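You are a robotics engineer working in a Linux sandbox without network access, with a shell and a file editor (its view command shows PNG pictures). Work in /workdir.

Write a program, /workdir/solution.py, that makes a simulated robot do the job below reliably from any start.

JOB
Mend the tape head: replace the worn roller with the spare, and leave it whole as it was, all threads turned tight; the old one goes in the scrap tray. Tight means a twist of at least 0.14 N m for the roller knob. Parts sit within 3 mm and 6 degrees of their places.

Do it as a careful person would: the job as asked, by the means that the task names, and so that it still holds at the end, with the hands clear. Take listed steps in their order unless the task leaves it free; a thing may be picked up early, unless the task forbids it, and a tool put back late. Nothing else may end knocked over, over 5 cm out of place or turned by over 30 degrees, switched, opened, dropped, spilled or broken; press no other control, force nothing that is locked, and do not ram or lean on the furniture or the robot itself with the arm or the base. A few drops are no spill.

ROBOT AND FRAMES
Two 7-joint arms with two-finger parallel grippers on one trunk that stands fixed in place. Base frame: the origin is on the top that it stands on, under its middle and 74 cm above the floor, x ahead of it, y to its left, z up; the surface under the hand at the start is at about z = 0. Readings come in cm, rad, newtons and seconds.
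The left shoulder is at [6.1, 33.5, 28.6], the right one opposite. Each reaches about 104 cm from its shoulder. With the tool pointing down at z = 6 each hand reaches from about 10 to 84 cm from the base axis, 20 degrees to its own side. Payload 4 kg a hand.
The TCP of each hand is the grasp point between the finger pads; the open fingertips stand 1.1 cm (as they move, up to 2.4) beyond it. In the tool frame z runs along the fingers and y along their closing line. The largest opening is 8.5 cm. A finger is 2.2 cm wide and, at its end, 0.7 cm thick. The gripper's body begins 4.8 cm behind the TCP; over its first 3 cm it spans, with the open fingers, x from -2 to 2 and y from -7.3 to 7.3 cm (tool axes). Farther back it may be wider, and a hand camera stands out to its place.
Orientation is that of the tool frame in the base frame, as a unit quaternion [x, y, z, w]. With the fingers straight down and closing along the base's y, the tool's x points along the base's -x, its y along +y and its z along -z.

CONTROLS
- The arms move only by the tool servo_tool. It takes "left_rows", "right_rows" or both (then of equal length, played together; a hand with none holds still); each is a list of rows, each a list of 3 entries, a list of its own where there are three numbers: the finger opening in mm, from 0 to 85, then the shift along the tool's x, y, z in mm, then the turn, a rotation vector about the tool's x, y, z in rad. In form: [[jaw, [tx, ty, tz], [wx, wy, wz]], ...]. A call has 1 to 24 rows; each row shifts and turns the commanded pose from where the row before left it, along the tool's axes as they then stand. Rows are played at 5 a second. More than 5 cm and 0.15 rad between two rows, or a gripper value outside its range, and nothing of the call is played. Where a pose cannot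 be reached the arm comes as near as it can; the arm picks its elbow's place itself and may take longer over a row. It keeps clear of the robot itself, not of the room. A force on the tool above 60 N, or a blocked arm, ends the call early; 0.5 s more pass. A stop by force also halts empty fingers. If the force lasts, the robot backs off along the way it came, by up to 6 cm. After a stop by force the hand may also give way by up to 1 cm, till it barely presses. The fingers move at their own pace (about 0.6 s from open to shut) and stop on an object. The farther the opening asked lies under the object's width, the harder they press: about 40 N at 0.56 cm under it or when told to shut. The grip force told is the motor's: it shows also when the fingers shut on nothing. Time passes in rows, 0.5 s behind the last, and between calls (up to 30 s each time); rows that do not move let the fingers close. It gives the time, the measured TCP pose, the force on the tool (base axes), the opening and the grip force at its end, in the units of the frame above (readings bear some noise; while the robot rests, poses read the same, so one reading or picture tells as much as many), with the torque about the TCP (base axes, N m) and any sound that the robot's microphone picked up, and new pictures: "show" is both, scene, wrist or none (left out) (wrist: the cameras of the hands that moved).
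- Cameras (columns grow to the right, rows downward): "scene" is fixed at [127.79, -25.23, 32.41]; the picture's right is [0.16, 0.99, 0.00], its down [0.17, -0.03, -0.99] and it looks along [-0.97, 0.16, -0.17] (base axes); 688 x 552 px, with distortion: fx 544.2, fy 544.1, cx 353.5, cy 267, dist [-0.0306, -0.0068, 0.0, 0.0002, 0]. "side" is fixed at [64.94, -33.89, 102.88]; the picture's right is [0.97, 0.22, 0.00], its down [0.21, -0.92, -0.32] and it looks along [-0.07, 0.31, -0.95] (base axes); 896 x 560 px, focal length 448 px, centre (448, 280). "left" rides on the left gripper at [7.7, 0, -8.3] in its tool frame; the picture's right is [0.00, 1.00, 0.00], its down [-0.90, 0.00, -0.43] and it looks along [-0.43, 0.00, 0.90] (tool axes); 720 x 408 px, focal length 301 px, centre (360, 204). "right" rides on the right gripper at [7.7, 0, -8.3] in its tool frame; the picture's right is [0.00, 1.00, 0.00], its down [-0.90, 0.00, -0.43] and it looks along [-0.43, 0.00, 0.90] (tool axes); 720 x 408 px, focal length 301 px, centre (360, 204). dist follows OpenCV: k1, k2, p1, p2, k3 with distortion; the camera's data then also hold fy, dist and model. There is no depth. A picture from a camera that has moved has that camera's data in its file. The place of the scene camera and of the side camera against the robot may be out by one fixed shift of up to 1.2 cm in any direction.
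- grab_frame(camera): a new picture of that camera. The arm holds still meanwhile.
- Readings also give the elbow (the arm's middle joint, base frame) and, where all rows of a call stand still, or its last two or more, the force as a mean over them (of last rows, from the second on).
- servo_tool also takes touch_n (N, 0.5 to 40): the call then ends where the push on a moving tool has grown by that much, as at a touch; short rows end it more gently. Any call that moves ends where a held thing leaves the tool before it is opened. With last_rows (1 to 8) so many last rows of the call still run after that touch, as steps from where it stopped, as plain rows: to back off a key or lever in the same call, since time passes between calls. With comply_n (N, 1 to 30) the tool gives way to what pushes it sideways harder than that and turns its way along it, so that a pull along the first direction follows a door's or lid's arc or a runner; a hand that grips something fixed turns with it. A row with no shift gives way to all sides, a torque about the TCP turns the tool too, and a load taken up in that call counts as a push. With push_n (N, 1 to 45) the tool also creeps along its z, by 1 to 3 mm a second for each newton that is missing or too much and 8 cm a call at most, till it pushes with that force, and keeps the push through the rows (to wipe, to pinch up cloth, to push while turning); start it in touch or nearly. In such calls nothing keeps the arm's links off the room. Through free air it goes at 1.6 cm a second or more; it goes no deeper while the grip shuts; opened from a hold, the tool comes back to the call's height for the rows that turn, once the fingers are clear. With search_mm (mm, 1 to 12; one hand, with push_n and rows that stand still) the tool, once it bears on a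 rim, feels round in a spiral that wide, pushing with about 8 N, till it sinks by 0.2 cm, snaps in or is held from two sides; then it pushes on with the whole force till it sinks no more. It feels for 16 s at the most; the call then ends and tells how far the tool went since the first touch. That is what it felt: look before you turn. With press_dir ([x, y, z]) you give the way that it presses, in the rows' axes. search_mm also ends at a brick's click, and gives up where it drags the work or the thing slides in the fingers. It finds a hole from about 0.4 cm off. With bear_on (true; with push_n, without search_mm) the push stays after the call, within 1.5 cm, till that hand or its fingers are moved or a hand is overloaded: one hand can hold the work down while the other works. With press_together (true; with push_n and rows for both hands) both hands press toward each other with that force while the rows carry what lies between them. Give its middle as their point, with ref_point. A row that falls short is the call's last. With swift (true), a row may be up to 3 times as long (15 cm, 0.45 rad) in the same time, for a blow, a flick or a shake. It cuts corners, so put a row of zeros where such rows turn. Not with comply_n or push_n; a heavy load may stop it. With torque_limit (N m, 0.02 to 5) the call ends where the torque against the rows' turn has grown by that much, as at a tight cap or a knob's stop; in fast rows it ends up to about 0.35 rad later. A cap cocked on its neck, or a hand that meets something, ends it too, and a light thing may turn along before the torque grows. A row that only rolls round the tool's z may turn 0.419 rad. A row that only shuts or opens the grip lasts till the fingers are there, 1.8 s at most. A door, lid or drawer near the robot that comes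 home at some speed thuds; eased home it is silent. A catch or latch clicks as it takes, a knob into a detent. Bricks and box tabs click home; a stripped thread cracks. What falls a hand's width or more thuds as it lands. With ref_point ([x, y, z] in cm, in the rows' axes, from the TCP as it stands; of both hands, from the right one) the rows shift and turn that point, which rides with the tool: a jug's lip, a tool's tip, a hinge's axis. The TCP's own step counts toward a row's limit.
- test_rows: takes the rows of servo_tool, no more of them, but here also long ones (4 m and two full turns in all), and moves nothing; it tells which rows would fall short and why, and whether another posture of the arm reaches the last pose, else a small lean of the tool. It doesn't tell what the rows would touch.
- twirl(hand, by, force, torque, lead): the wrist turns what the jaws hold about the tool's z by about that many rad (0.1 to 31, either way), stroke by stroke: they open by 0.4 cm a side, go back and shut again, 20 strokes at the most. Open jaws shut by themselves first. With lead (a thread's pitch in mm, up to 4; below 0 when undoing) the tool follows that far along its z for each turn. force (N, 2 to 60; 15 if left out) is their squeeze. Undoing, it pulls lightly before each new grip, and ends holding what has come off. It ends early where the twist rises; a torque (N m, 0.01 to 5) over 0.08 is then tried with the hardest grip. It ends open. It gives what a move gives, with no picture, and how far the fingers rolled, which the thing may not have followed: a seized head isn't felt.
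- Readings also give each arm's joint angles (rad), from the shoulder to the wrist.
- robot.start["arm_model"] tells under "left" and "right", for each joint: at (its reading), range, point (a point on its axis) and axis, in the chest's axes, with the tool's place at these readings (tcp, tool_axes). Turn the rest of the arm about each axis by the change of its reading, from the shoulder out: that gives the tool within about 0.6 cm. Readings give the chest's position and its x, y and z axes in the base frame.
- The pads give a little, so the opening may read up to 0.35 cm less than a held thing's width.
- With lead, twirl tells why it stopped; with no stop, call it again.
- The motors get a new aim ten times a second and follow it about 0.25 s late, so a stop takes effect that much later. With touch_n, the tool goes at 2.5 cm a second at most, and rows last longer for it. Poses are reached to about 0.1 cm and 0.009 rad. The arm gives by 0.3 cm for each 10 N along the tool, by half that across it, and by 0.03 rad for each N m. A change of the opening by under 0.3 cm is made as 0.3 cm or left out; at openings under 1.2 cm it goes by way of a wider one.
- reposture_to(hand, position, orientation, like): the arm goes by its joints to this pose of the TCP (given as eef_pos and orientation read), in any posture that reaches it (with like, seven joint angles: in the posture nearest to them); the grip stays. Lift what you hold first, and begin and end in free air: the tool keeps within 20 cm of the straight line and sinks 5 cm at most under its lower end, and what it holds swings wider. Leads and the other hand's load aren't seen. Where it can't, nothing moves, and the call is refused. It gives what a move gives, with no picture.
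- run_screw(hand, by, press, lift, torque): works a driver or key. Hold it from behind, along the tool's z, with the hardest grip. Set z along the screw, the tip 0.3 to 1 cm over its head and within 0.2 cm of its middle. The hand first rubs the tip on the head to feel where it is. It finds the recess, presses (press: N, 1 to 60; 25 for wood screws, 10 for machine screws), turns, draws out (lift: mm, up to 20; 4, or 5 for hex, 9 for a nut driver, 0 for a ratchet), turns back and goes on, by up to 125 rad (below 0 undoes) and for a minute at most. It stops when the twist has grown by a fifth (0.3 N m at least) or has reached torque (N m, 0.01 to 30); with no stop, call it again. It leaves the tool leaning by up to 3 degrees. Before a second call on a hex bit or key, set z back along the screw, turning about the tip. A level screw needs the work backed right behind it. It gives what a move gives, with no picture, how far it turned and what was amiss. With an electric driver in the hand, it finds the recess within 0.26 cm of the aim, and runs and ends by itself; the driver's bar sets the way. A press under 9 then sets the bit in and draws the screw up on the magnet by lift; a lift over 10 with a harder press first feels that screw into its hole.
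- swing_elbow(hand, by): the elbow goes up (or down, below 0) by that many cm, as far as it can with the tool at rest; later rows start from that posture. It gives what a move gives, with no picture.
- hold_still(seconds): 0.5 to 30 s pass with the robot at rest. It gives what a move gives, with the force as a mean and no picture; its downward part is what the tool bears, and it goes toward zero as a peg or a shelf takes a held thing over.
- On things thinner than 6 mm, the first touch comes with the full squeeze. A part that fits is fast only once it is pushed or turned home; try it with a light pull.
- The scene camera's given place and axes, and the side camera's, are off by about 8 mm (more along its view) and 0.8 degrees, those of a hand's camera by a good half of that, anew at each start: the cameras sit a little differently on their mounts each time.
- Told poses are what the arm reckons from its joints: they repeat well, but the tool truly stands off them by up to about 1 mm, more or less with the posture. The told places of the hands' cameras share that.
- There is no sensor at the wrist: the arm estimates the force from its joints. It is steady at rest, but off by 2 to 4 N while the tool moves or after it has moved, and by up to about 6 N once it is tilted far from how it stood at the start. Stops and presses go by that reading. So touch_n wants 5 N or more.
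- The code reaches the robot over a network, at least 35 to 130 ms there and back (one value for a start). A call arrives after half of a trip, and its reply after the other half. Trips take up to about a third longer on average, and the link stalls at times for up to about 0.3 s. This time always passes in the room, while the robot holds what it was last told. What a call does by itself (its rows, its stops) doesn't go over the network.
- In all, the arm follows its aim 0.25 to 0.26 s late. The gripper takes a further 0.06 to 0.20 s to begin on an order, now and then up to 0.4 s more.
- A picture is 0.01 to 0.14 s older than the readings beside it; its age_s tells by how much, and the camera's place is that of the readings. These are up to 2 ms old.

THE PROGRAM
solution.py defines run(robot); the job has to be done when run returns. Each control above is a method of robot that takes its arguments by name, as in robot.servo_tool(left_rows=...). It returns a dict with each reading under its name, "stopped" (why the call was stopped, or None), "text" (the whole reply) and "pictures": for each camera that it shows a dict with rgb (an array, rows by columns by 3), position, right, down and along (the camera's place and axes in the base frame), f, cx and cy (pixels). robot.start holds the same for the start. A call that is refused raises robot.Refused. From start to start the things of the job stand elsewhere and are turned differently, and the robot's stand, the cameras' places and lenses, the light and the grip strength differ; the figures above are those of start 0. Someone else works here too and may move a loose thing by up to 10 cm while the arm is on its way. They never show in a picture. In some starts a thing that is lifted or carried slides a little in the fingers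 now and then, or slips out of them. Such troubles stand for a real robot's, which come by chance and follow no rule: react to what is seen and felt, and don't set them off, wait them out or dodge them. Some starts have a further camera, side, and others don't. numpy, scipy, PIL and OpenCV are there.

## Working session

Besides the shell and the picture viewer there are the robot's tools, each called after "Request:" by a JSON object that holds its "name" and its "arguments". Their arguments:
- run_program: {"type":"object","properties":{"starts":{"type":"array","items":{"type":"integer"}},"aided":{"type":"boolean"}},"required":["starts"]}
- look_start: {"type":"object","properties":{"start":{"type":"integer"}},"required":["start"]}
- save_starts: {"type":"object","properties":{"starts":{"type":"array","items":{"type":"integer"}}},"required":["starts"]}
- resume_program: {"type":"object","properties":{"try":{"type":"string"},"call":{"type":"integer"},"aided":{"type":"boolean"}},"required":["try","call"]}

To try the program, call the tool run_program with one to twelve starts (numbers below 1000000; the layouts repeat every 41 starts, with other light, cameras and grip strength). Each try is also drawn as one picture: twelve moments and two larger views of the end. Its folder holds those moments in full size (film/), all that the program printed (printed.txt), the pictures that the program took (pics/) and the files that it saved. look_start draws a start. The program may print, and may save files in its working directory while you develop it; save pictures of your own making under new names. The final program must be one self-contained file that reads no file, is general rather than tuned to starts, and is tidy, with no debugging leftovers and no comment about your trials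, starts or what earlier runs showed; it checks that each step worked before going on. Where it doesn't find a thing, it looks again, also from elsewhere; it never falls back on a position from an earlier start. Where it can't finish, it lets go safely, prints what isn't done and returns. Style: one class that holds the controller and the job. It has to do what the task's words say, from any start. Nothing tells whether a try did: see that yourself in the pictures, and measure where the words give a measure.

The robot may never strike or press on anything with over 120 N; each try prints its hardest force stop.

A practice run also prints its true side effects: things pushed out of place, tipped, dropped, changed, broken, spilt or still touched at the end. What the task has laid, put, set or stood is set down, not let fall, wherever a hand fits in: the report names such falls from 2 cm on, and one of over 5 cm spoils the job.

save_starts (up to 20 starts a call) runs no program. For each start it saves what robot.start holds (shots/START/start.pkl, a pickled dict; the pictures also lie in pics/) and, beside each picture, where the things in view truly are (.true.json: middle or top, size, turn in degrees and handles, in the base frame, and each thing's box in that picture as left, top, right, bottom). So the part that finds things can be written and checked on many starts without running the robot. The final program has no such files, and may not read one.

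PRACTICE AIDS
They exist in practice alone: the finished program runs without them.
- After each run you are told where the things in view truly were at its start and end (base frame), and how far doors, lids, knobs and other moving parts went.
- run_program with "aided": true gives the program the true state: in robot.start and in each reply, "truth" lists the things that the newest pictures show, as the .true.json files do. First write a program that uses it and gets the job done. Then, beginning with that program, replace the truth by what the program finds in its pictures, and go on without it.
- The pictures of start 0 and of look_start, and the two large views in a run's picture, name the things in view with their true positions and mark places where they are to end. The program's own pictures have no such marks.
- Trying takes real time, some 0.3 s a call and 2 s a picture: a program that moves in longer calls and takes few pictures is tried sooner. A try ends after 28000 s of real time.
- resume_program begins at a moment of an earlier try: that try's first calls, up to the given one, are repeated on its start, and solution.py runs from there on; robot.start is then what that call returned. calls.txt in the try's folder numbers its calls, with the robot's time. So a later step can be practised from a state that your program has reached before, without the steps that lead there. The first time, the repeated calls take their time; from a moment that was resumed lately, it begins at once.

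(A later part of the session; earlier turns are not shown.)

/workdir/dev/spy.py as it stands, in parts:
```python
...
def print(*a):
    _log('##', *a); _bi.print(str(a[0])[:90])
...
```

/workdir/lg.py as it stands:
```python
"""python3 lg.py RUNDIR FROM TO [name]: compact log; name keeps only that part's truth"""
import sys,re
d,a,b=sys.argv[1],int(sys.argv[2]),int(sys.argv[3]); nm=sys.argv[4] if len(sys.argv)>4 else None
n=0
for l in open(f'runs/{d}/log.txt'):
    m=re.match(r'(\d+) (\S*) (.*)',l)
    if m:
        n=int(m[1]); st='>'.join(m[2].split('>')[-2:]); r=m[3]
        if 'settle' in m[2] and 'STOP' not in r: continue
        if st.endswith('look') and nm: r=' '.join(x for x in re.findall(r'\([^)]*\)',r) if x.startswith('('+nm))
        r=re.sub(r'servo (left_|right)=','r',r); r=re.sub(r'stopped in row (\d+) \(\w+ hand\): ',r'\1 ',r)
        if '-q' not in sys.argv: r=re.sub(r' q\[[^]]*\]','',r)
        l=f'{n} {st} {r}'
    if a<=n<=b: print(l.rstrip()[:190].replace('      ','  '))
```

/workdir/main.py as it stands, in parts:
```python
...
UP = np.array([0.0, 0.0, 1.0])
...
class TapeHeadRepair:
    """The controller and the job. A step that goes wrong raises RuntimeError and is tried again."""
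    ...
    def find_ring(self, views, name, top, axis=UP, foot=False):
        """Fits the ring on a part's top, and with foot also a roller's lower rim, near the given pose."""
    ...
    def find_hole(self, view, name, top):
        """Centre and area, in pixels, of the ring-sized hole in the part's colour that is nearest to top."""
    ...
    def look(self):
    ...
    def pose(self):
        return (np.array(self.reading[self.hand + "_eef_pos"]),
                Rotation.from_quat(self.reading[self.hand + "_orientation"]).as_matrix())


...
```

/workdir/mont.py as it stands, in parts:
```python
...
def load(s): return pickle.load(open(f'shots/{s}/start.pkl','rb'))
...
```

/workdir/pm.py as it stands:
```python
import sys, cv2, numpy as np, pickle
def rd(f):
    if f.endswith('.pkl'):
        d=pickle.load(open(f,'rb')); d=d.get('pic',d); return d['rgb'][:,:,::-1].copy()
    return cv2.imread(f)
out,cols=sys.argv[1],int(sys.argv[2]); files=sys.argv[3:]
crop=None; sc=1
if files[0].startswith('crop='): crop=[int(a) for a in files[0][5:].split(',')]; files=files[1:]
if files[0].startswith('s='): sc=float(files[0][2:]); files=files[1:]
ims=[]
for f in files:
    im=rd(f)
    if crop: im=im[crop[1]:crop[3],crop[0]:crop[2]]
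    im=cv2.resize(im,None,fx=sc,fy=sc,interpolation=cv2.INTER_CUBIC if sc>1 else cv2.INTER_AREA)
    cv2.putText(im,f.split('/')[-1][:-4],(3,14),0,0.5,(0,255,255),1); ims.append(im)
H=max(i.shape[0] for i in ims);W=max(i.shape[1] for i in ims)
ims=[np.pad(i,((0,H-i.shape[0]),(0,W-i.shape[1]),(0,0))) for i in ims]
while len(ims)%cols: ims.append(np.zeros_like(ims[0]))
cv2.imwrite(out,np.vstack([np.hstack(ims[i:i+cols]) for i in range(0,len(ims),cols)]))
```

```bash
cd /workdir && python3 lg.py 014_start5 100 260 spare | grep -v "hover>travel\|inspect>look\|set_jaw\|drift" | cut -c1-150; ls runs/014_start5 | grep -v pkl; cat runs/014_start5/printed.txt
```

```text
100 pick>move r12 touch=8 t375 p[88.65,-10.39,3.5] F[1.0,1.0,1.8] Tz0.19 g5.62/0.0
  find_ring {top: [88.59,-10.45,4.84],axis: [0.03,0.01,1.0],radius: 0.88}
104 pick>move r2 t379 p[88.61,-10.37,4.1] F[1.1,0.3,-2.0] Tz-0.1 g3.95/7.3
106 pick>move r3 t381 p[88.62,-10.37,6.47] F[0.2,0.8,-2.6] Tz-0.02 g3.95/33.1
107 measure_load>look (spare,[88.7,-10.4,5.4],0,98.0)
  find_ring None
  stance {place: [69.0,-22.0,3.5],turn: 0.3,lean: 0.6,room: 1.34,score: 1.18}
108 put_down>travel r10 t384 p[69.03,-22.15,9.05] F[0.5,0.2,-2.6] Tz-0.1 g3.95/33.1
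109 measure_load>look (spare,[69.1,-22.1,8.0],0,110.0)
  find_ring None
110 lower_to>move r24 touch=5 t390 p[69.04,-22.13,4.3] F[-0.1,-0.6,0.1] Tz0.15 g3.95/33.0
111 lower_to>move r11 touch=5 t392 p[69.02,-22.08,3.55] F[0.3,0.4,-0.9] Tz0.16 g3.95/33.6 STOP 7 the force on the tool changed by as muc
112 measure_load>look (spare,[69.1,-22.1,2.5],0,110.0)
  find_ring None
115 release>move r5 t396 p[69.06,-22.15,9.58] F[0.7,-0.7,-1.1] Tz-0.03 g5.62/0.1
  find_ring {top: [69.05,-22.17,5.01],axis: [-0.0,-0.01,1.0],radius: 0.88}
  stance {place: [69.05,-22.17,3.51],turn: 0.0,lean: 0.0,room: 2.38,score: 1.2}
122 pick>travel r4 t405 p[69.14,-22.12,9.51] F[-0.3,-2.6,-1.1] Tz0.15 g5.62/0.0
  find_ring {top: [69.04,-22.16,5.04],axis: [-0.0,0.0,1.0],radius: 0.87}
124 pick>move r13 touch=8 t408 p[68.95,-22.12,3.46] F[0.0,0.4,-0.3] Tz0.15 g5.62/0.0
  find_ring {top: [68.96,-22.21,4.94],axis: [0.0,0.0,1.0],radius: 0.87}
129 pick>move r2 t413 p[69.06,-22.25,4.07] F[1.6,0.2,-3.5] Tz-0.07 g3.91/6.8
131 pick>move r3 t415 p[69.08,-22.14,6.56] F[-0.4,-0.2,-4.4] Tz-0.12 g3.91/33.6
132 measure_load>look (spare,[69.2,-22.1,5.4],0,111.0)
  find_ring {top: [69.04,-22.24,7.86],axis: [0.01,-0.0,1.0],radius: 0.87}
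  stance {place: [46.42,-14.1,5.3],turn: 0.0,lean: 0.0,room: 1.48,score: 1.2}
133 fit_spare>travel r15 t417 p[69.1,-22.17,15.13] F[-0.2,-0.1,-1.0] Tz-0.04 g3.04/0.0 STOP 5 the held thing left the tool; the comma
## fit_spare: stopped in row 5 (right hand): the held thing left the tool; the commanded pose is now the measured one
134 back_off hold_ secon=1.0 t419 p[69.1,-22.18,15.13] F[0.7,-0.5,-2.1] Tz-0.07 g3.19/0.0
  find_ring None
  fit_outline {top: [70.38,-28.74,1.83],axis: [0.25,-0.96,0.09],ringed: False}
  find_ring None
  fit_outline {top: [70.34,-28.63,1.68],axis: [0.23,-0.97,0.01],ringed: False}
  stance {place: [69.88,-26.75,2.75],turn: -1.44,lean: -0.6,room: 1.61,score: 1.08}
  stance {place: [69.9,-26.83,2.71],turn: 1.7,lean: 0.7,room: 1.61,score: 0.36}
150 pick>travel r20 t438 p[69.9,-26.84,8.76] F[0.6,1.0,-0.4] Tz0.17 g5.59/0.1
151 pick>move r13 touch=8 t441 p[69.86,-26.64,2.72] F[1.0,-0.4,0.9] Tz0.24 g5.59/0.0
155 pick>move r3 t446 p[69.88,-26.68,3.36] F[0.6,0.4,-1.9] Tz0.02 g3.88/2.2
157 pick>move r3 t448 p[69.83,-26.79,5.83] F[-0.2,1.1,-2.2] Tz-0.13 g3.88/33.3
158 measure_load>look (spare,[69.7,-26.1,5.0],90,-166.0)
  find_ring {top: [70.24,-28.79,5.08],axis: [0.24,-0.97,0.01],radius: 0.85}
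  stance {place: [69.0,-26.0,3.5],turn: 0.0,lean: 0.96,room: 2.59,score: 1.2}
159 put_down>travel r24 t450 p[69.78,-26.74,8.11] F[0.3,-1.3,-0.3] Tz0.09 g3.15/0.1 STOP 5 the held thing left the tool; the comma
## fit_spare: stopped in row 5 (right hand): the held thing left the tool; the commanded pose is now the measured one
160 back_off hold_ secon=1.0 t451 p[69.78,-26.74,8.11] F[0.2,-0.8,0.0] Tz0.07 g3.15/0.0
162 back_off>move r12 touch=15 t456 p[69.77,-26.82,13.99] F[1.2,-1.2,-2.5] Tz-0.06 g4.56/0.2
  find_ring None
  fit_outline {top: [69.14,-21.11,1.7],axis: [-0.81,0.57,0.15],ringed: False}
  find_ring None
  fit_outline {top: [69.22,-21.27,1.64],axis: [-0.83,0.55,0.04],ringed: False}
  stance {place: [71.22,-22.6,2.6],turn: 2.4,lean: -0.1,room: 1.27,score: -0.02}
  stance {place: [70.9,-22.39,2.77],turn: -0.75,lean: 0.5,room: 1.59,score: 0.24}
177 pick>travel r13 t476 p[70.91,-22.31,8.85] F[0.9,0.4,-1.5] Tz0.0 g5.62/0.1
178 pick>move r13 touch=8 t479 p[70.84,-22.47,2.71] F[0.6,0.6,2.3] Tz0.1 g5.62/0.0
182 pick>move r2 t483 p[70.89,-22.37,3.32] F[0.7,-0.5,-1.9] Tz-0.16 g3.88/0.8
184 pick>move r3 t486 p[70.86,-22.37,5.84] F[1.1,-0.5,-1.9] Tz-0.1 g3.88/34.5
185 measure_load>look (spare,[71.3,-22.7,5.0],90,56.0)
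  find_ring None
  stance {place: [69.0,-22.0,3.5],turn: -1.4,lean: -0.6,room: 2.35,score: 1.09}
186 put_down>travel r18 t490 p[69.33,-22.88,9.03] F[0.7,-2.0,-2.9] Tz-0.03 g3.88/34.9
187 measure_load>look (spare,[69.2,-22.4,8.2],153,-25.0)
  find_ring None
188 lower_to>move r24 touch=5 t496 p[69.3,-22.88,4.27] F[-0.3,1.0,1.1] Tz0.25 g3.88/34.3
189 lower_to>move r9 touch=5 t497 p[69.39,-22.89,3.96] F[1.0,-1.5,2.2] Tz0.38 g3.88/34.7 STOP 5 the force on the tool changed by as muc
190 measure_load>look (spare,[69.2,-22.4,3.1],153,-25.0)
  find_ring None
193 release>move r4 t501 p[69.38,-22.9,9.95] F[1.0,-0.3,-2.0] Tz0.02 g5.59/0.1
  find_ring {top: [69.62,-23.89,4.99],axis: [0.01,0.0,1.0],radius: 0.88}
  stance {place: [69.62,-23.89,3.49],turn: 0.0,lean: 0.0,room: 2.39,score: 1.2}
200 pick>travel r4 t512 p[69.65,-23.87,9.46] F[0.5,1.7,-0.7] Tz-0.07 g5.59/0.1
  find_ring {top: [69.65,-23.86,5.04],axis: [0.01,0.0,1.0],radius: 0.87}
202 pick>move r12 touch=8 t515 p[69.66,-23.84,3.45] F[1.2,-1.0,0.0] Tz0.09 g5.59/0.0
  find_ring {top: [69.57,-23.9,4.96],axis: [-0.0,0.0,1.0],radius: 0.87}
206 pick>move r3 t519 p[69.6,-23.95,4.04] F[1.0,-0.3,-2.4] Tz-0.02 g3.95/5.6
208 pick>move r3 t521 p[69.61,-23.93,6.47] F[1.0,-0.6,-2.9] Tz-0.18 g3.95/32.5
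209 measure_load>look (spare,[69.7,-23.9,4.8],180,-29.0)
  find_ring {top: [69.54,-24.03,7.29],axis: [0.01,0.0,1.0],radius: 0.87}
  stance {place: [46.42,-14.1,5.3],turn: 0.0,lean: 0.01,room: 1.49,score: 1.2}
210 fit_spare>travel r16 t523 p[69.63,-24.0,14.97] F[1.6,-1.0,-1.3] Tz0.07 g3.15/0.0 STOP 5 the held thing left the tool; the comma
## fit_spare: stopped in row 5 (right hand): the held thing left the tool; the commanded pose is now the measured one
211 back_off hold_ secon=1.0 t525 p[69.65,-23.97,14.98] F[1.8,-0.9,-1.1] Tz0.09 g3.15/0.1
  find_ring None
  fit_outline {top: [70.07,-31.89,1.74],axis: [0.08,-0.99,0.07],ringed: False}
  find_ring None
  fit_outline {top: [69.99,-31.75,1.63],axis: [0.06,-1.0,0.01],ringed: False}
  stance {place: [69.88,-29.81,2.75],turn: -1.57,lean: -0.6,room: 1.61,score: 1.07}
  stance {place: [69.89,-30.09,2.46],turn: 1.57,lean: 1.0,room: 1.59,score: 1.07}
227 pick>travel r21 t545 p[69.87,-29.86,8.77] F[-0.3,-1.1,1.8] Tz0.02 g5.62/0.0
228 pick>move r13 touch=8 t548 p[69.83,-29.82,2.72] F[0.4,1.0,0.9] Tz0.34 g5.62/0.0
231 pick>move r3 t551 p[69.92,-29.73,3.32] F[0.6,-0.1,-1.2] Tz0.04 g3.88/0.4
233 pick>move r3 t554 p[69.85,-29.75,5.81] F[-0.5,1.2,-3.1] Tz-0.05 g3.88/34.5
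234 measure_load>look (spare,[69.8,-29.1,5.0],90,3.0)
  find_ring {top: [69.93,-31.88,5.09],axis: [0.05,-1.0,0.01],radius: 0.85}
  stance {place: [69.0,-30.0,3.5],turn: 0.0,lean: 0.96,room: 2.59,score: 1.2}
235 put_down>travel r24 t559 p[68.52,-29.92,8.86] F[2.8,0.0,-1.0] Tz-0.08 g3.88/34.6
236 put_down>travel r6 t561 p[68.26,-30.05,8.88] F[-0.9,0.0,-1.0] Tz0.08 g3.88/34.0
237 measure_load>look (spare,[69.1,-30.1,8.1],179,48.0)
  find_ring {top: [69.06,-30.16,10.27],axis: [0.02,0.02,1.0],radius: 0.9}
238 lower_to>move r24 touch=5 t567 p[68.26,-30.05,4.29] F[1.2,0.7,-1.3] Tz0.23 g3.88/34.1
239 lower_to>move r10 touch=5 t569 p[68.21,-30.14,3.29] F[1.2,-0.1,0.0] Tz0.15 g3.88/34.5 STOP 7 the force on the tool changed by as muc
240 measure_load>look (spare,[69.0,-30.1,2.5],179,48.0)
  find_ring {top: [68.94,-30.2,4.92],axis: [-0.03,0.02,1.0],radius: 0.87}
243 release>move r5 t573 p[68.18,-30.13,9.31] F[1.1,0.3,-2.0] Tz-0.14 g5.59/0.0
  find_ring {top: [68.9,-30.24,4.99],axis: [-0.0,0.0,1.0],radius: 0.88}
  stance {place: [68.9,-30.24,3.49],turn: 0.0,lean: 0.0,room: 2.39,score: 1.2}
250 pick>travel r5 t582 p[68.93,-30.19,9.5] F[0.1,-1.8,0.5] Tz0.12 g5.59/0.1
  find_ring {top: [68.95,-30.22,5.06],axis: [-0.01,0.0,1.0],radius: 0.87}
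252 pick>move r13 touch=8 t586 p[68.76,-30.21,3.47] F[0.2,0.9,-0.3] Tz0.12 g5.59/0.0
  find_ring {top: [68.85,-30.24,4.95],axis: [-0.0,0.0,1.0],radius: 0.87}
257 pick>move r2 t590 p[68.92,-30.21,4.06] F[1.3,0.5,-2.6] Tz-0.1 g3.84/2.4
259 pick>move r3 t593 p[68.84,-30.24,6.5] F[1.0,0.4,-2.0] Tz0.01 g3.84/34.4
260 measure_load>look (spare,[68.9,-30.3,5.5],180,48.0)
  find_ring {top: [68.75,-30.37,7.93],axis: [0.0,-0.0,1.0],radius: 0.87}
  stance {place: [46.42,-14.1,5.3],turn: 0.0,lean: -0.0,room: 1.46,score: 1.2}
calls.txt
film
film.png
log.txt
pics
printed.txt
solution.py
state.pk
fit_spare: stopped in row 5 (right hand): the held thing left the tool; the commanded pose
fit_spare: stopped in row 5 (right hand): the held thing left the tool; the commanded pose
fit_spare: stopped in row 5 (right hand): the held thing left the tool; the commanded pose
The knob held a twist of 0.54 N m.
The tape head is mended.
```

```bash
cd /workdir && grep -l "left the tool" runs/*/*.txt | head -30; ls runs
```

```text
runs/012_start1/printed.txt
runs/012_start21/printed.txt
runs/012_start27/printed.txt
runs/012_start4/printed.txt
runs/012_start45/printed.txt
runs/014_start0/log.txt
runs/014_start0/printed.txt
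runs/014_start5/log.txt
runs/014_start5/printed.txt
004_start0
005_start0
006_start0
007_start0
008_start1
009_start1
009_start2
009_start4
010_start1
010_start2
010_start4
010_start5
011_start12
011_start19
011_start33
012_start0
012_start1
012_start2
012_start21
012_start27
012_start37
012_start38
012_start4
012_start41
012_start45
013_start0
013_start1
013_start13
013_start19
013_start37
013_start5
014_start0
014_start1
014_start13
014_start19
014_start37
014_start5
```

```bash
cd /workdir && for s in 1 21 27 4 45; do echo == $s; grep -B3 -A1 "left the tool" runs/012_start$s/printed.txt | cut -c1-230 | head -12; done; grep -n "def \|jaw\|grip" runs/012_start1/solution.py | tail -40 | cut -c1-160
```

```text
== 1
  in worn r w2 [0.1, 0.1, -1.6] 0 g 4.0
   TEXT: right joints allow a turn about the tool's z of: [4.014, -4.189] | stops so far: 2, the hardest at 68 N | stopped in row 4 (right hand): the force on the tool passed its limit at 68 N (the readings are from after the stop
  in worn r w3 [1.1, 0.5, -2.4] 2 g 3.91
   TEXT: right joints allow a turn about the tool's z of: [3.84, -4.538] | stops so far: 2, the hardest at 68 N | stopped in row 4 (right hand): the held thing left the tool; the commanded pose is now the measured one
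spare moved [0. 0. 0.]
== 21
  in worn r w2 [0.3, 0.2, -1.9] 1 g 4.0
   TEXT: right joints allow a turn about the tool's z of: [4.014, -4.014] | stops so far: 2, the hardest at 67 N | stopped in row 4 (right hand): the force on the tool passed its limit at 67 N (the readings are from after the stop
  in worn r w3 [1.6, 0.7, -2.9] 1 g 3.8
   TEXT: right joints allow a turn about the tool's z of: [3.84, -4.363] | stops so far: 2, the hardest at 67 N | stopped in row 3 (right hand): the held thing left the tool; the commanded pose is now the measured one
spare moved [0. 0. 0.]
== 27
  in worn r w1 [0.0, -0.1, -1.0] 0 g 4.01
   TEXT: right joints allow a turn about the tool's z of: [2.269, -4.014] | stops so far: 1, the hardest at 60 N | stopped in row 5 (right hand): the force on the tool passed its limit at 60 N (the readings are from after the stop
  in worn r w2 [0.1, 0.1, -1.7] 1 g 4.01
   TEXT: right joints allow a turn about the tool's z of: [2.269, -4.189] | stops so far: 1, the hardest at 60 N | stopped in row 3 (right hand): the held thing left the tool; the commanded pose is now the measured one
  in worn r w3 [9.0, 1.1, -6.3] 0 g 0.0
== 4
KNOB off 0 tilt 0.12 touch [0.0, 0.0, 7.8] 0 turned [0.0, 0.0, 7.8] 0 dz -1.04 FREE 0.45
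  in roller kcar [3.0, 12.1, -5.1] 0 g 0.0
  in worn r w1 [-0.0, 0.0, -1.0] 0 g 3.96
   TEXT: right joints allow a turn about the tool's z of: [2.618, -4.189] | stopped in row 8 (right hand): the held thing left the tool; the commanded pose is now the measured one
  in worn r w2 [0.0, 0.1, -7.9] 0 g 0.0
== 45
KNOB off 0 tilt 0.12 touch [0.0, 0.0, 7.8] 0 turned [0.0, 0.0, 7.8] 0 dz -0.78 FREE 0.44
  in roller kcar [3.0, 12.0, -5.2] 0 g 0.0
  in worn r w1 [-0.0, 0.1, -1.0] 0 g 3.96
   TEXT: right joints allow a turn about the tool's z of: [2.618, -4.189] | stopped in row 7 (right hand): the held thing left the tool; the commanded pose is now the measured one
  in worn r w2 [-0.0, -0.0, -7.7] 0 g 1.56
--
  in spare s2 [-0.1, -0.0, -1.0] 0 g 3.96
  in spare s3 [0.0, -0.0, -4.0] 2 g 3.87
  in spare s4 [1.9, -1.2, -4.9] 77 g 0.0
   TEXT: right joints allow a turn about the tool's z of: [2.618, -4.189] | stopped in row 1 (right hand): the held thing left the tool; the commanded pose is now the measured one
ROLL off 0.1 [3.3, -3.6, 2.5] 0 in [1.3, -1.5, 2.2]
4:def down(yaw, tilt=0.0):
9:    def __init__(s, robot):
12:        s.jaw = {h: min(85.0, s.last[h+'_finger_gap']*10) for h in ('left', 'right')}
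14:    def pose(s, h):
16:    def call(s, name, **kw):
20:    def sync(s, h): s.cmd[h] = s.pose(h)
21:    def rows(s, h, p, R, step=4.0, rstep=0.13):
26:        return [[float(s.jaw[h]), ((R0 @ Rot.from_rotvec(w*i/n).as_matrix()).T @ (p-p0)/n*10).tolist(), (w/n).tolist()] for i in range(n)]
27:    def move(s, h, p, R=None, step=4.0, jaw=None, v=True, **kw):
29:        if jaw is not None: s.jaw[h] = jaw
37:    def show(s, h, tag, p=None, R=None):
41:    def extra(s, out):
43:    def grip(s, h, jaw):
44:        s.jaw[h] = jaw
45:        out = s.call('servo_tool', **{h+'_rows': [[float(jaw), [0,0,0], [0,0,0]]]*2})
46:        s.show(h, f'grip{jaw}'); return out
47:    def kn(s, h, tag, names=('roller knob', 'worn roller', 'spare')):
51:def run(robot):
56:    def T(name, tag=None):
62:    def rel(name, tag=None):
66:    def mv(p, R=None, **kw):
70:    def grip(j):
71:        b.jaw[h] = j; b.call('servo_tool', right_rows=[[float(j), [0,0,0], [0,0,0]]]*2)
72:    def roll(a, n, **kw):
73:        o = b.call('servo_tool', right_rows=[[float(b.jaw[h]), [0,0,0], [0,0,a/n]]]*n, **kw); b.sync(h); return o
74:    def fine(p):
83:    mv(w+[0,0,9.5], jaw=45, step=2)
86:    b.jaw[h] = 0; mv(b.cmd[h][0]+[0,0,3], step=1); d = rel('roller knob', 'koff')
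100:    mv(w+[0,0,13], down(y0)); mv(spot+[0,0,13]); d = rel('roller knob', 'kcar'); mv(spot+[0,0,2-d[2]]); mv(spot+[0,0,1], step=.2, touch_n=5); grip(50); mv(s
101:    mv(spot+[0,0,13]); mv(w+[0,0,13], jaw=65); T('worn roller', 'w0'); mv(w+[0,0,5.3], step=2); grip(0); rel('worn roller', 'w1'); mv(w+[0,0,15], step=1); r
102:    mv(tr['scrap tray']*[1,1,0]+[0,0,15]); d = rel('worn roller', 'w3'); mv(tr['scrap tray']*[1,1,0]+[0,0,4-d[2]]); mv(b.cmd[h][0]-[0,0,2], step=.3, touch_n
104:    mv(tr['spare']*[1,1,0]+[0,0,15], jaw=65); s, _ = T('spare', 's0'); print('spare moved', s-tr['spare']); mv(s*[1,1,0]+[0,0,15]); mv(s*[1,1,0]+[0,0,9]); T
```

```bash
cd /workdir && python3 - <<'E'
s=open('pm.py').read()
s=s.replace("return d['rgb'][:,:,::-1].copy()","r=d['rgb']; r=cv2.imdecode(r,1) if r.ndim<3 else r; return r[:,:,::-1].copy()")
s=s.replace("f.split('/')[-1][:-4]","f.split('/')[-2][-5:]+f.split('/')[-1][:-4]")
open('pm.py','w').write(s)
E
for r in 014_start0 014_start1 014_start5 014_start13 014_start37 014_start19; do echo $r; grep -B1 "find_ring None" runs/$r/log.txt | grep measure_load | awk '{print $1, $2}' | sed 's/>measure_load>look//' | tr '\n' ';'; echo; done
```

```text
014_start0
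185 fit_spare>fetch>pick;188 fit_spare>align;191 fit_spare>align;194 fit_spare>align;196 withdraw>set_aside>put_down;199 withdraw>set_aside>put_down;
014_start1
76 scrap_worn_roller>put_down;79 scrap_worn_roller>put_down;106 fit_spare>fetch>pick;116 fit_spare;
014_start5
107 fit_spare>fetch>pick;109 fit_spare>fetch>set_aside>put_down;112 fit_spare>fetch>set_aside>put_down;185 fit_spare>fetch>pick;187 fit_spare>fetch>set_aside>put_down;190 fit_spare>fetch>set_aside>put_down;267 fit_spare;
014_start13
112 fit_spare>fetch>pick;119 fit_spare;
014_start37
120 fit_spare;
014_start19
```

```bash
cd /workdir && python3 pm.py v/a.png 3 crop=210,90,510,330 s=1.4 runs/014_start0/v185.pkl runs/014_start0/v188.pkl runs/014_start1/v076.pkl runs/014_start1/v106.pkl runs/014_start1/v116.pkl runs/014_start5/v107.pkl runs/014_start5/v185.pkl runs/014_start13/v112.pkl runs/014_start37/v120.pkl; python3 lg.py 014_start0 175 200 spare | cut -c1-150
```

```text
175 inspect>look (spare,[56.5,-22.5,1.9],90,-58.0)
  fit_outline {top: [54.39,-23.74,1.81],axis: [-0.84,-0.53,0.08],ringed: False}
  stance {place: [56.17,-22.62,2.76],turn: -2.79,lean: -0.4,room: 1.57,score: 0.38}
  stance {place: [55.79,-22.86,2.46],turn: 0.36,lean: 1.0,room: 1.59,score: 1.02}
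176 pick>set_jaw r2 t466 p[49.51,-23.75,14.01] F[1.1,0.7,1.0] Tz0.24 g5.62/0.0
177 pick>travel r14 t469 p[55.77,-22.85,8.42] F[-0.7,2.5,1.8] Tz-0.08 g5.62/0.0
178 pick>move r12 touch=8 t472 p[55.8,-22.93,2.4] F[-0.3,1.1,1.2] Tz0.02 g5.62/0.1
180 pick>set_jaw r2 t474 p[55.79,-22.85,2.49] F[-0.5,1.3,1.5] Tz0.14 g4.52/0.1
181 pick>set_jaw r2 t475 p[55.8,-22.85,2.49] F[-0.3,1.1,1.8] Tz0.09 g3.88/1.3
182 pick>move r2 t476 p[55.78,-22.82,3.06] F[0.0,1.9,0.4] Tz-0.16 g3.88/1.1
183 squeeze>set_jaw r2 t477 p[55.77,-22.81,3.04] F[-0.1,1.9,1.0] Tz-0.16 g3.84/37.0
184 pick>move r3 t478 p[55.77,-22.81,5.48] F[0.5,1.6,-0.1] Tz-0.07 g3.84/37.3
185 measure_load>look (spare,[56.5,-22.4,4.9],91,-63.0)
  find_ring None
  stance {place: [41.51,-8.85,5.3],turn: -0.5,lean: -0.49,room: 1.34,score: 1.16}
186 fit_spare>travel r24 t484 p[45.03,-11.12,16.03] F[0.5,0.0,0.3] Tz-0.01 g3.84/37.1
187 fit_spare>travel r6 t486 p[41.52,-8.86,14.28] F[1.1,1.6,0.3] Tz0.34 g3.84/36.8
188 measure_load>look (spare,[41.0,-8.9,13.4],6,-9.0)
  find_ring None
## fit_spare: the spare is not seen in the fingers
189 back_off hold_ secon=1.0 t488 p[41.5,-8.85,14.2] F[1.0,1.6,0.4] Tz0.29 g3.84/37.2
  stance {place: [41.51,-8.85,5.3],turn: -0.5,lean: -0.49,room: 1.34,score: 1.16}
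190 fit_spare>travel r3 t489 p[41.53,-8.81,14.34] F[0.1,0.1,0.0] Tz0.29 g3.84/37.3
191 measure_load>look (spare,[41.0,-8.9,13.5],6,-10.0)
  find_ring None
## fit_spare: the spare is not seen in the fingers
192 back_off hold_ secon=1.0 t491 p[41.53,-8.82,14.35] F[0.2,-0.1,-0.3] Tz0.28 g3.84/37.3
  stance {place: [41.51,-8.85,5.3],turn: -0.5,lean: -0.49,room: 1.34,score: 1.16}
193 fit_spare>travel r3 t492 p[41.53,-8.91,14.28] F[0.9,0.7,0.6] Tz0.2 g3.84/37.2
194 measure_load>look (spare,[41.0,-9.0,13.4],6,-9.0)
  find_ring None
## fit_spare: the spare is not seen in the fingers
## Not done: fit the spare; screw the knob tight.
  stance {place: [49.0,-16.0,3.5],turn: -0.3,lean: -0.49,room: 2.11,score: 1.18}
195 put_down>travel r9 t495 p[49.84,-15.85,8.91] F[0.5,0.2,0.2] Tz0.38 g3.84/37.1
196 measure_load>look (spare,[49.3,-15.9,8.1],6,-10.0)
  find_ring None
197 lower_to>move r24 touch=5 t500 p[49.84,-15.9,4.31] F[1.1,0.5,1.2] Tz0.29 g3.84/37.3
198 lower_to>move r12 touch=5 t502 p[49.82,-15.79,3.52] F[0.7,-0.3,1.9] Tz0.21 g3.84/37.0 STOP 7 the force on the tool changed by as muc
199 measure_load>look (spare,[49.3,-15.9,2.7],6,-10.0)
  find_ring None
200 release>set_jaw r2 t504 p[49.82,-15.79,3.51] F[1.1,-0.2,1.5] Tz0.2 g4.41/0.1
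```

View /workdir/v/a.png

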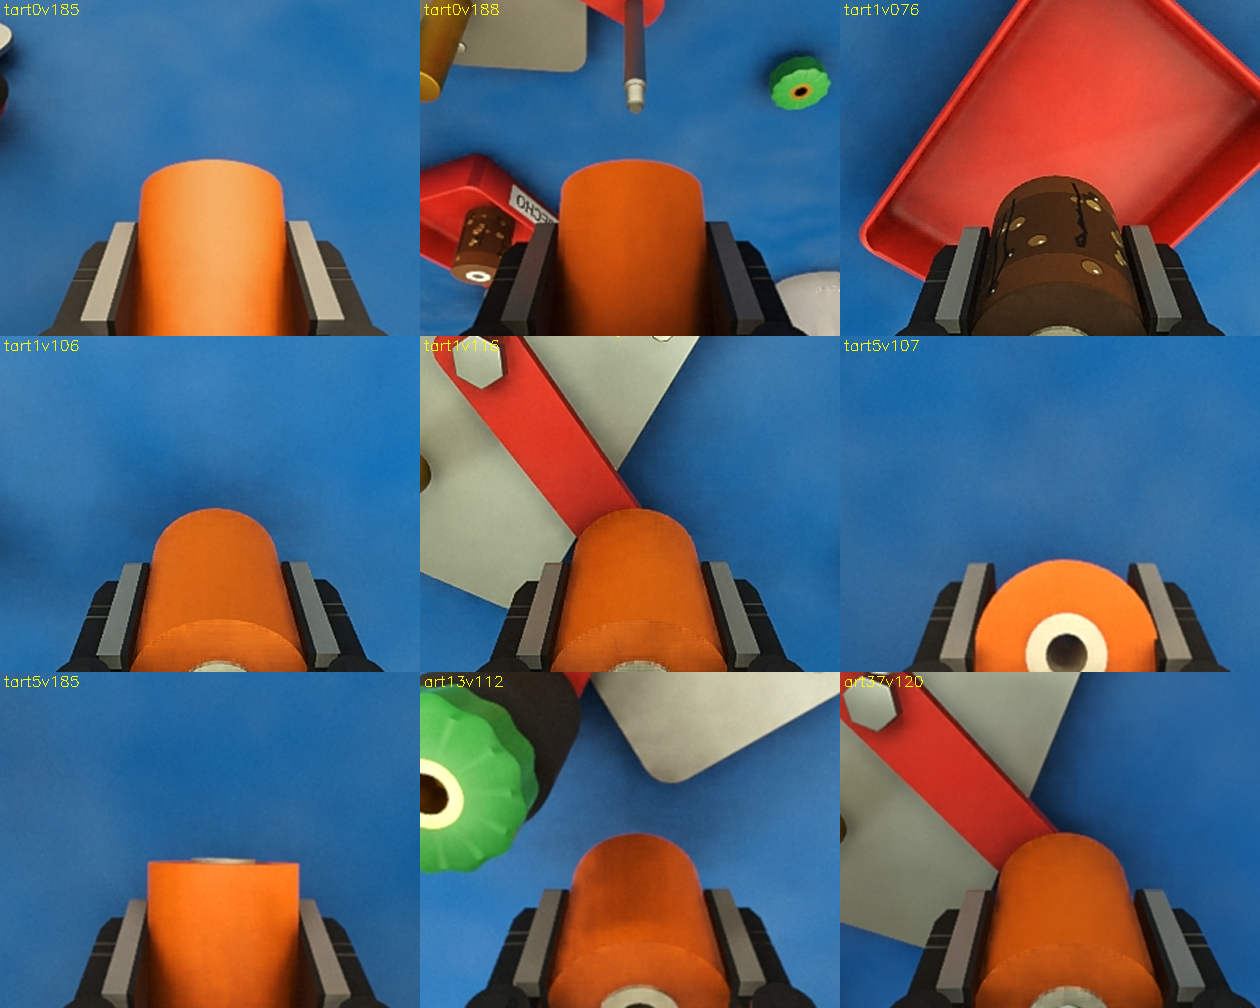

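```bash
cd /workdir && python3 pm.py v/a.png 3 crop=230,190,490,408 s=1.5 runs/014_start0/v185.pkl runs/014_start0/v112.pkl runs/014_start1/v076.pkl runs/014_start1/v106.pkl runs/014_start1/v116.pkl runs/014_start5/v107.pkl runs/014_start5/v185.pkl runs/014_start13/v112.pkl runs/014_start37/v120.pkl
```

```text
(no output)
```

View /workdir/v/a.png

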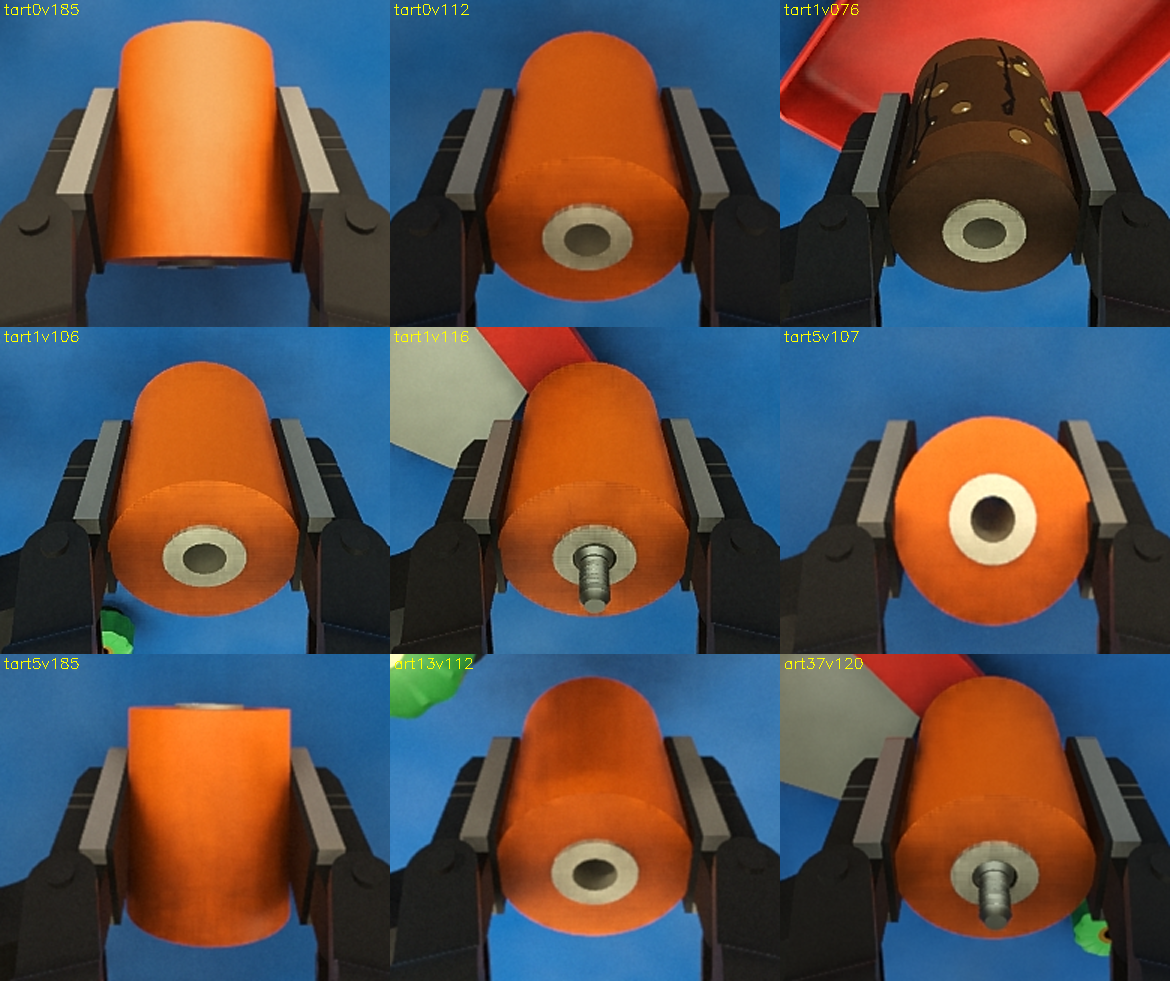

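```bash
cd /workdir && cat > rp.py <<'E'
"""replay helpers"""
import pickle, cv2, numpy as np, importlib, main
from main import *
class Fake:
    Refused=KeyError
    def __init__(s, start): s.start=start
    def grab_frame(s, camera): return {'pictures':{camera:s.pic}}
def job(run):
    st=int(run.split('start')[1])
    try: start=pickle.load(open(f'shots/{st}/start.pkl','rb'))
    except Exception: start=pickle.load(open(f'shots/{st%41}/start.pkl','rb'))
    j=TapeHeadRepair(Fake(start))
    try: vars(j).update(pickle.load(open(f'runs/{run}/state.pk','rb')))
    except Exception as e: print('no state',e)
    return j
def view(j, run, n):
    d=pickle.load(open(f'runs/{run}/v{n:03d}.pkl','rb'))
    p=dict(d['pic']); p['rgb']=cv2.imdecode(p['rgb'],1)
    j.robot.pic=p; j.hand=d['hand']; j.mount_error[j.hand]=d['mount']
    j.reading={j.hand+'_eef_pos':d['pose'][0], j.hand+'_orientation':Rotation.from_matrix(d['pose'][1]).as_quat()}
    return j.look(), d
def truth(d, name):
    return [t for t in d['truth'] or [] if t['name'].startswith(name) and 'centre' in t]
E
cat > t1.py <<'E'
from rp import *
import main
for run,n in (('014_start1',106),('014_start13',112),('014_start1',76),('014_start0',112)):
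    j=job(run); v,d=view(j,run,n); name='worn roller' if n==76 else 'spare'
    top=j.pose()[0]+1.5*UP
    print(run,n,j.ring_radius, truth(d,name[:4])[0], 'hole', j.find_hole(v,name,top))
    ls=main.least_squares
    def spy(*a,**k):
        f=ls(*a,**k); print('   ',np.round(f.x,3),len(f.fun),np.round(np.percentile(np.abs(f.fun),[25,50,75]),3)); return f
    main.least_squares=spy
    print(j.find_ring([v],name,top,UP,foot=name=='spare'))
    main.least_squares=ls
E
python3 t1.py
```

```text
014_start1 106 {'knob': np.float64(0.5500462964024154), 'spare': np.float64(0.865259750799563), 'worn roller': np.float64(0.8769779543616629)} {'name': 'spare', 'centre': [65.6, -19.6, 5.5], 'size': [4.0, 4.0, 5.0], 'yaw': -148.0, 'tilt': 0, 'foot_top_z': [3.0, 8.0]} hole (array([366.18149646, 343.0690091 ]), 1978.0)
    [ 7.2967e+01 -1.7833e+01  1.4191e+01  2.8000e-02  9.0000e-03  2.5000e-02] 49 [0. 0. 0.]
    [ 7.2992e+01 -1.7827e+01  1.4212e+01  3.2000e-02  1.1000e-02  2.2000e-02] 49 [0. 0. 0.]
    [ 7.3071e+01 -1.7809e+01  1.4279e+01  7.4000e-02  0.0000e+00  1.3000e-02] 62 [0.    0.    0.001]
    [ 7.3161e+01 -1.7787e+01  1.4355e+01  1.0600e-01  4.1000e-02  3.0000e-03] 62 [0. 0. 0.]
None
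014_start13 112 {'knob': np.float64(0.5555539450142563), 'spare': np.float64(0.8741782091600704), 'worn roller': np.float64(0.8855573751544025)} {'name': 'spare', 'centre': [45.3, 9.0, 5.5], 'size': [4.0, 4.0, 5.0], 'yaw': 15.0, 'tilt': 0, 'foot_top_z': [3.0, 8.0]} hole None
None
014_start1 76 {'knob': np.float64(0.5500462964024154), 'spare': np.float64(0.865259750799563), 'worn roller': np.float64(0.8769779543616629)} {'name': 'worn roller', 'centre': [25.0, 1.0, 8.4], 'size': [4.0, 4.0, 5.0], 'yaw': 37.0, 'tilt': 0, 'foot_top_z': [5.9, 10.9]} hole (array([365.89166667, 343.40883333]), 2000.0)
    [2.7725e+01 8.1130e+00 1.7205e+01 2.5000e-02 3.1000e-02 2.4000e-02] 49 [0. 0. 0.]
    [2.7723e+01 8.1080e+00 1.7201e+01 2.1000e-02 3.6000e-02 2.5000e-02] 48 [0. 0. 0.]
    [2.7717e+01 8.0910e+00 1.7186e+01 2.2000e-02 3.6000e-02 2.7000e-02] 48 [0. 0. 0.]
    [2.7717e+01 8.0920e+00 1.7187e+01 2.3000e-02 3.6000e-02 2.7000e-02] 48 [0. 0. 0.]
None
014_start0 112 {'knob': np.float64(0.5527016253054351), 'spare': np.float64(0.8721979675646646), 'worn roller': np.float64(0.8808721593487862)} {'name': 'spare', 'centre': [59.7, -21.1, 5.5], 'size': [4.0, 4.0, 5.0], 'yaw': 30.0, 'tilt': 0, 'foot_top_z': [3.0, 8.0]} hole (array([360.99157801, 348.37655142]), 2256.0)
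    [ 5.9931e+01 -2.0958e+01  8.1970e+00  1.7000e-02  9.0000e-03  8.5400e-01] 49 [0.003 0.006 0.011]
    [ 5.9952e+01 -2.0954e+01  8.2160e+00  1.5000e-02  1.0000e-02  8.5100e-01] 49 [0.003 0.005 0.011]
    [ 5.9841e+01 -2.0980e+01  8.1250e+00  1.6000e-02  5.0000e-03  8.6400e-01] 64 [0.003 0.004 0.009]
    [ 5.9844e+01 -2.0979e+01  8.1270e+00  1.7000e-02  4.0000e-03  8.6300e-01] 64 [0.002 0.005 0.008]
namespace(top=array([ 59.84434207, -20.97939336,   8.12728436]), axis=array([0.01654083, 0.00443073, 0.99985337]), radius=np.float64(0.8631193209782339))
```

```bash
cd /workdir && cat > t1.py <<'E'
from rp import *
j=job('014_start13'); v,d=view(j,'014_start13',112)
im=np.uint8(v.rgb)[190:,230:490]; hsv=cv2.cvtColor(im,cv2.COLOR_RGB2HSV)
m=v.masks['spare'][190:,230:490]
cv2.imwrite('v/a.png',cv2.resize(np.hstack([im[:,:,::-1],np.dstack([m*255]*3)]),None,fx=2,fy=2))
for y in range(20,200,12): print(y,[tuple(int(a) for a in hsv[y,x]) for x in (90,115,135,160,185)])
E
python3 t1.py
```

```text
20 [(105, 157, 140), (5, 190, 113), (9, 238, 133), (111, 123, 120), (105, 166, 135)]
32 [(105, 155, 146), (9, 230, 142), (9, 241, 141), (10, 231, 178), (104, 162, 145)]
44 [(173, 78, 157), (9, 235, 150), (10, 242, 153), (10, 231, 183), (104, 166, 163)]
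56 [(7, 196, 138), (10, 237, 166), (10, 242, 156), (10, 234, 185), (128, 73, 28)]
68 [(9, 218, 157), (10, 239, 160), (10, 241, 161), (10, 237, 185), (8, 221, 74)]
80 [(9, 223, 176), (10, 242, 179), (10, 247, 190), (10, 241, 194), (9, 205, 144)]
92 [(10, 236, 185), (11, 242, 210), (11, 236, 213), (11, 238, 204), (9, 219, 176)]
104 [(10, 236, 187), (11, 226, 211), (11, 227, 212), (11, 233, 205), (10, 226, 178)]
116 [(10, 226, 186), (10, 224, 198), (11, 224, 197), (10, 223, 190), (11, 236, 185)]
128 [(10, 222, 170), (10, 212, 172), (23, 70, 190), (9, 216, 157), (10, 230, 153)]
140 [(9, 212, 137), (23, 69, 177), (20, 98, 39), (22, 72, 176), (10, 218, 146)]
152 [(9, 197, 133), (22, 72, 170), (21, 95, 78), (22, 71, 191), (10, 207, 155)]
164 [(10, 196, 174), (10, 204, 201), (22, 67, 182), (10, 202, 198), (10, 211, 184)]
176 [(107, 159, 178), (11, 202, 217), (11, 201, 217), (11, 206, 214), (103, 177, 184)]
188 [(104, 194, 192), (104, 184, 191), (122, 58, 166), (104, 177, 184), (104, 181, 182)]
```

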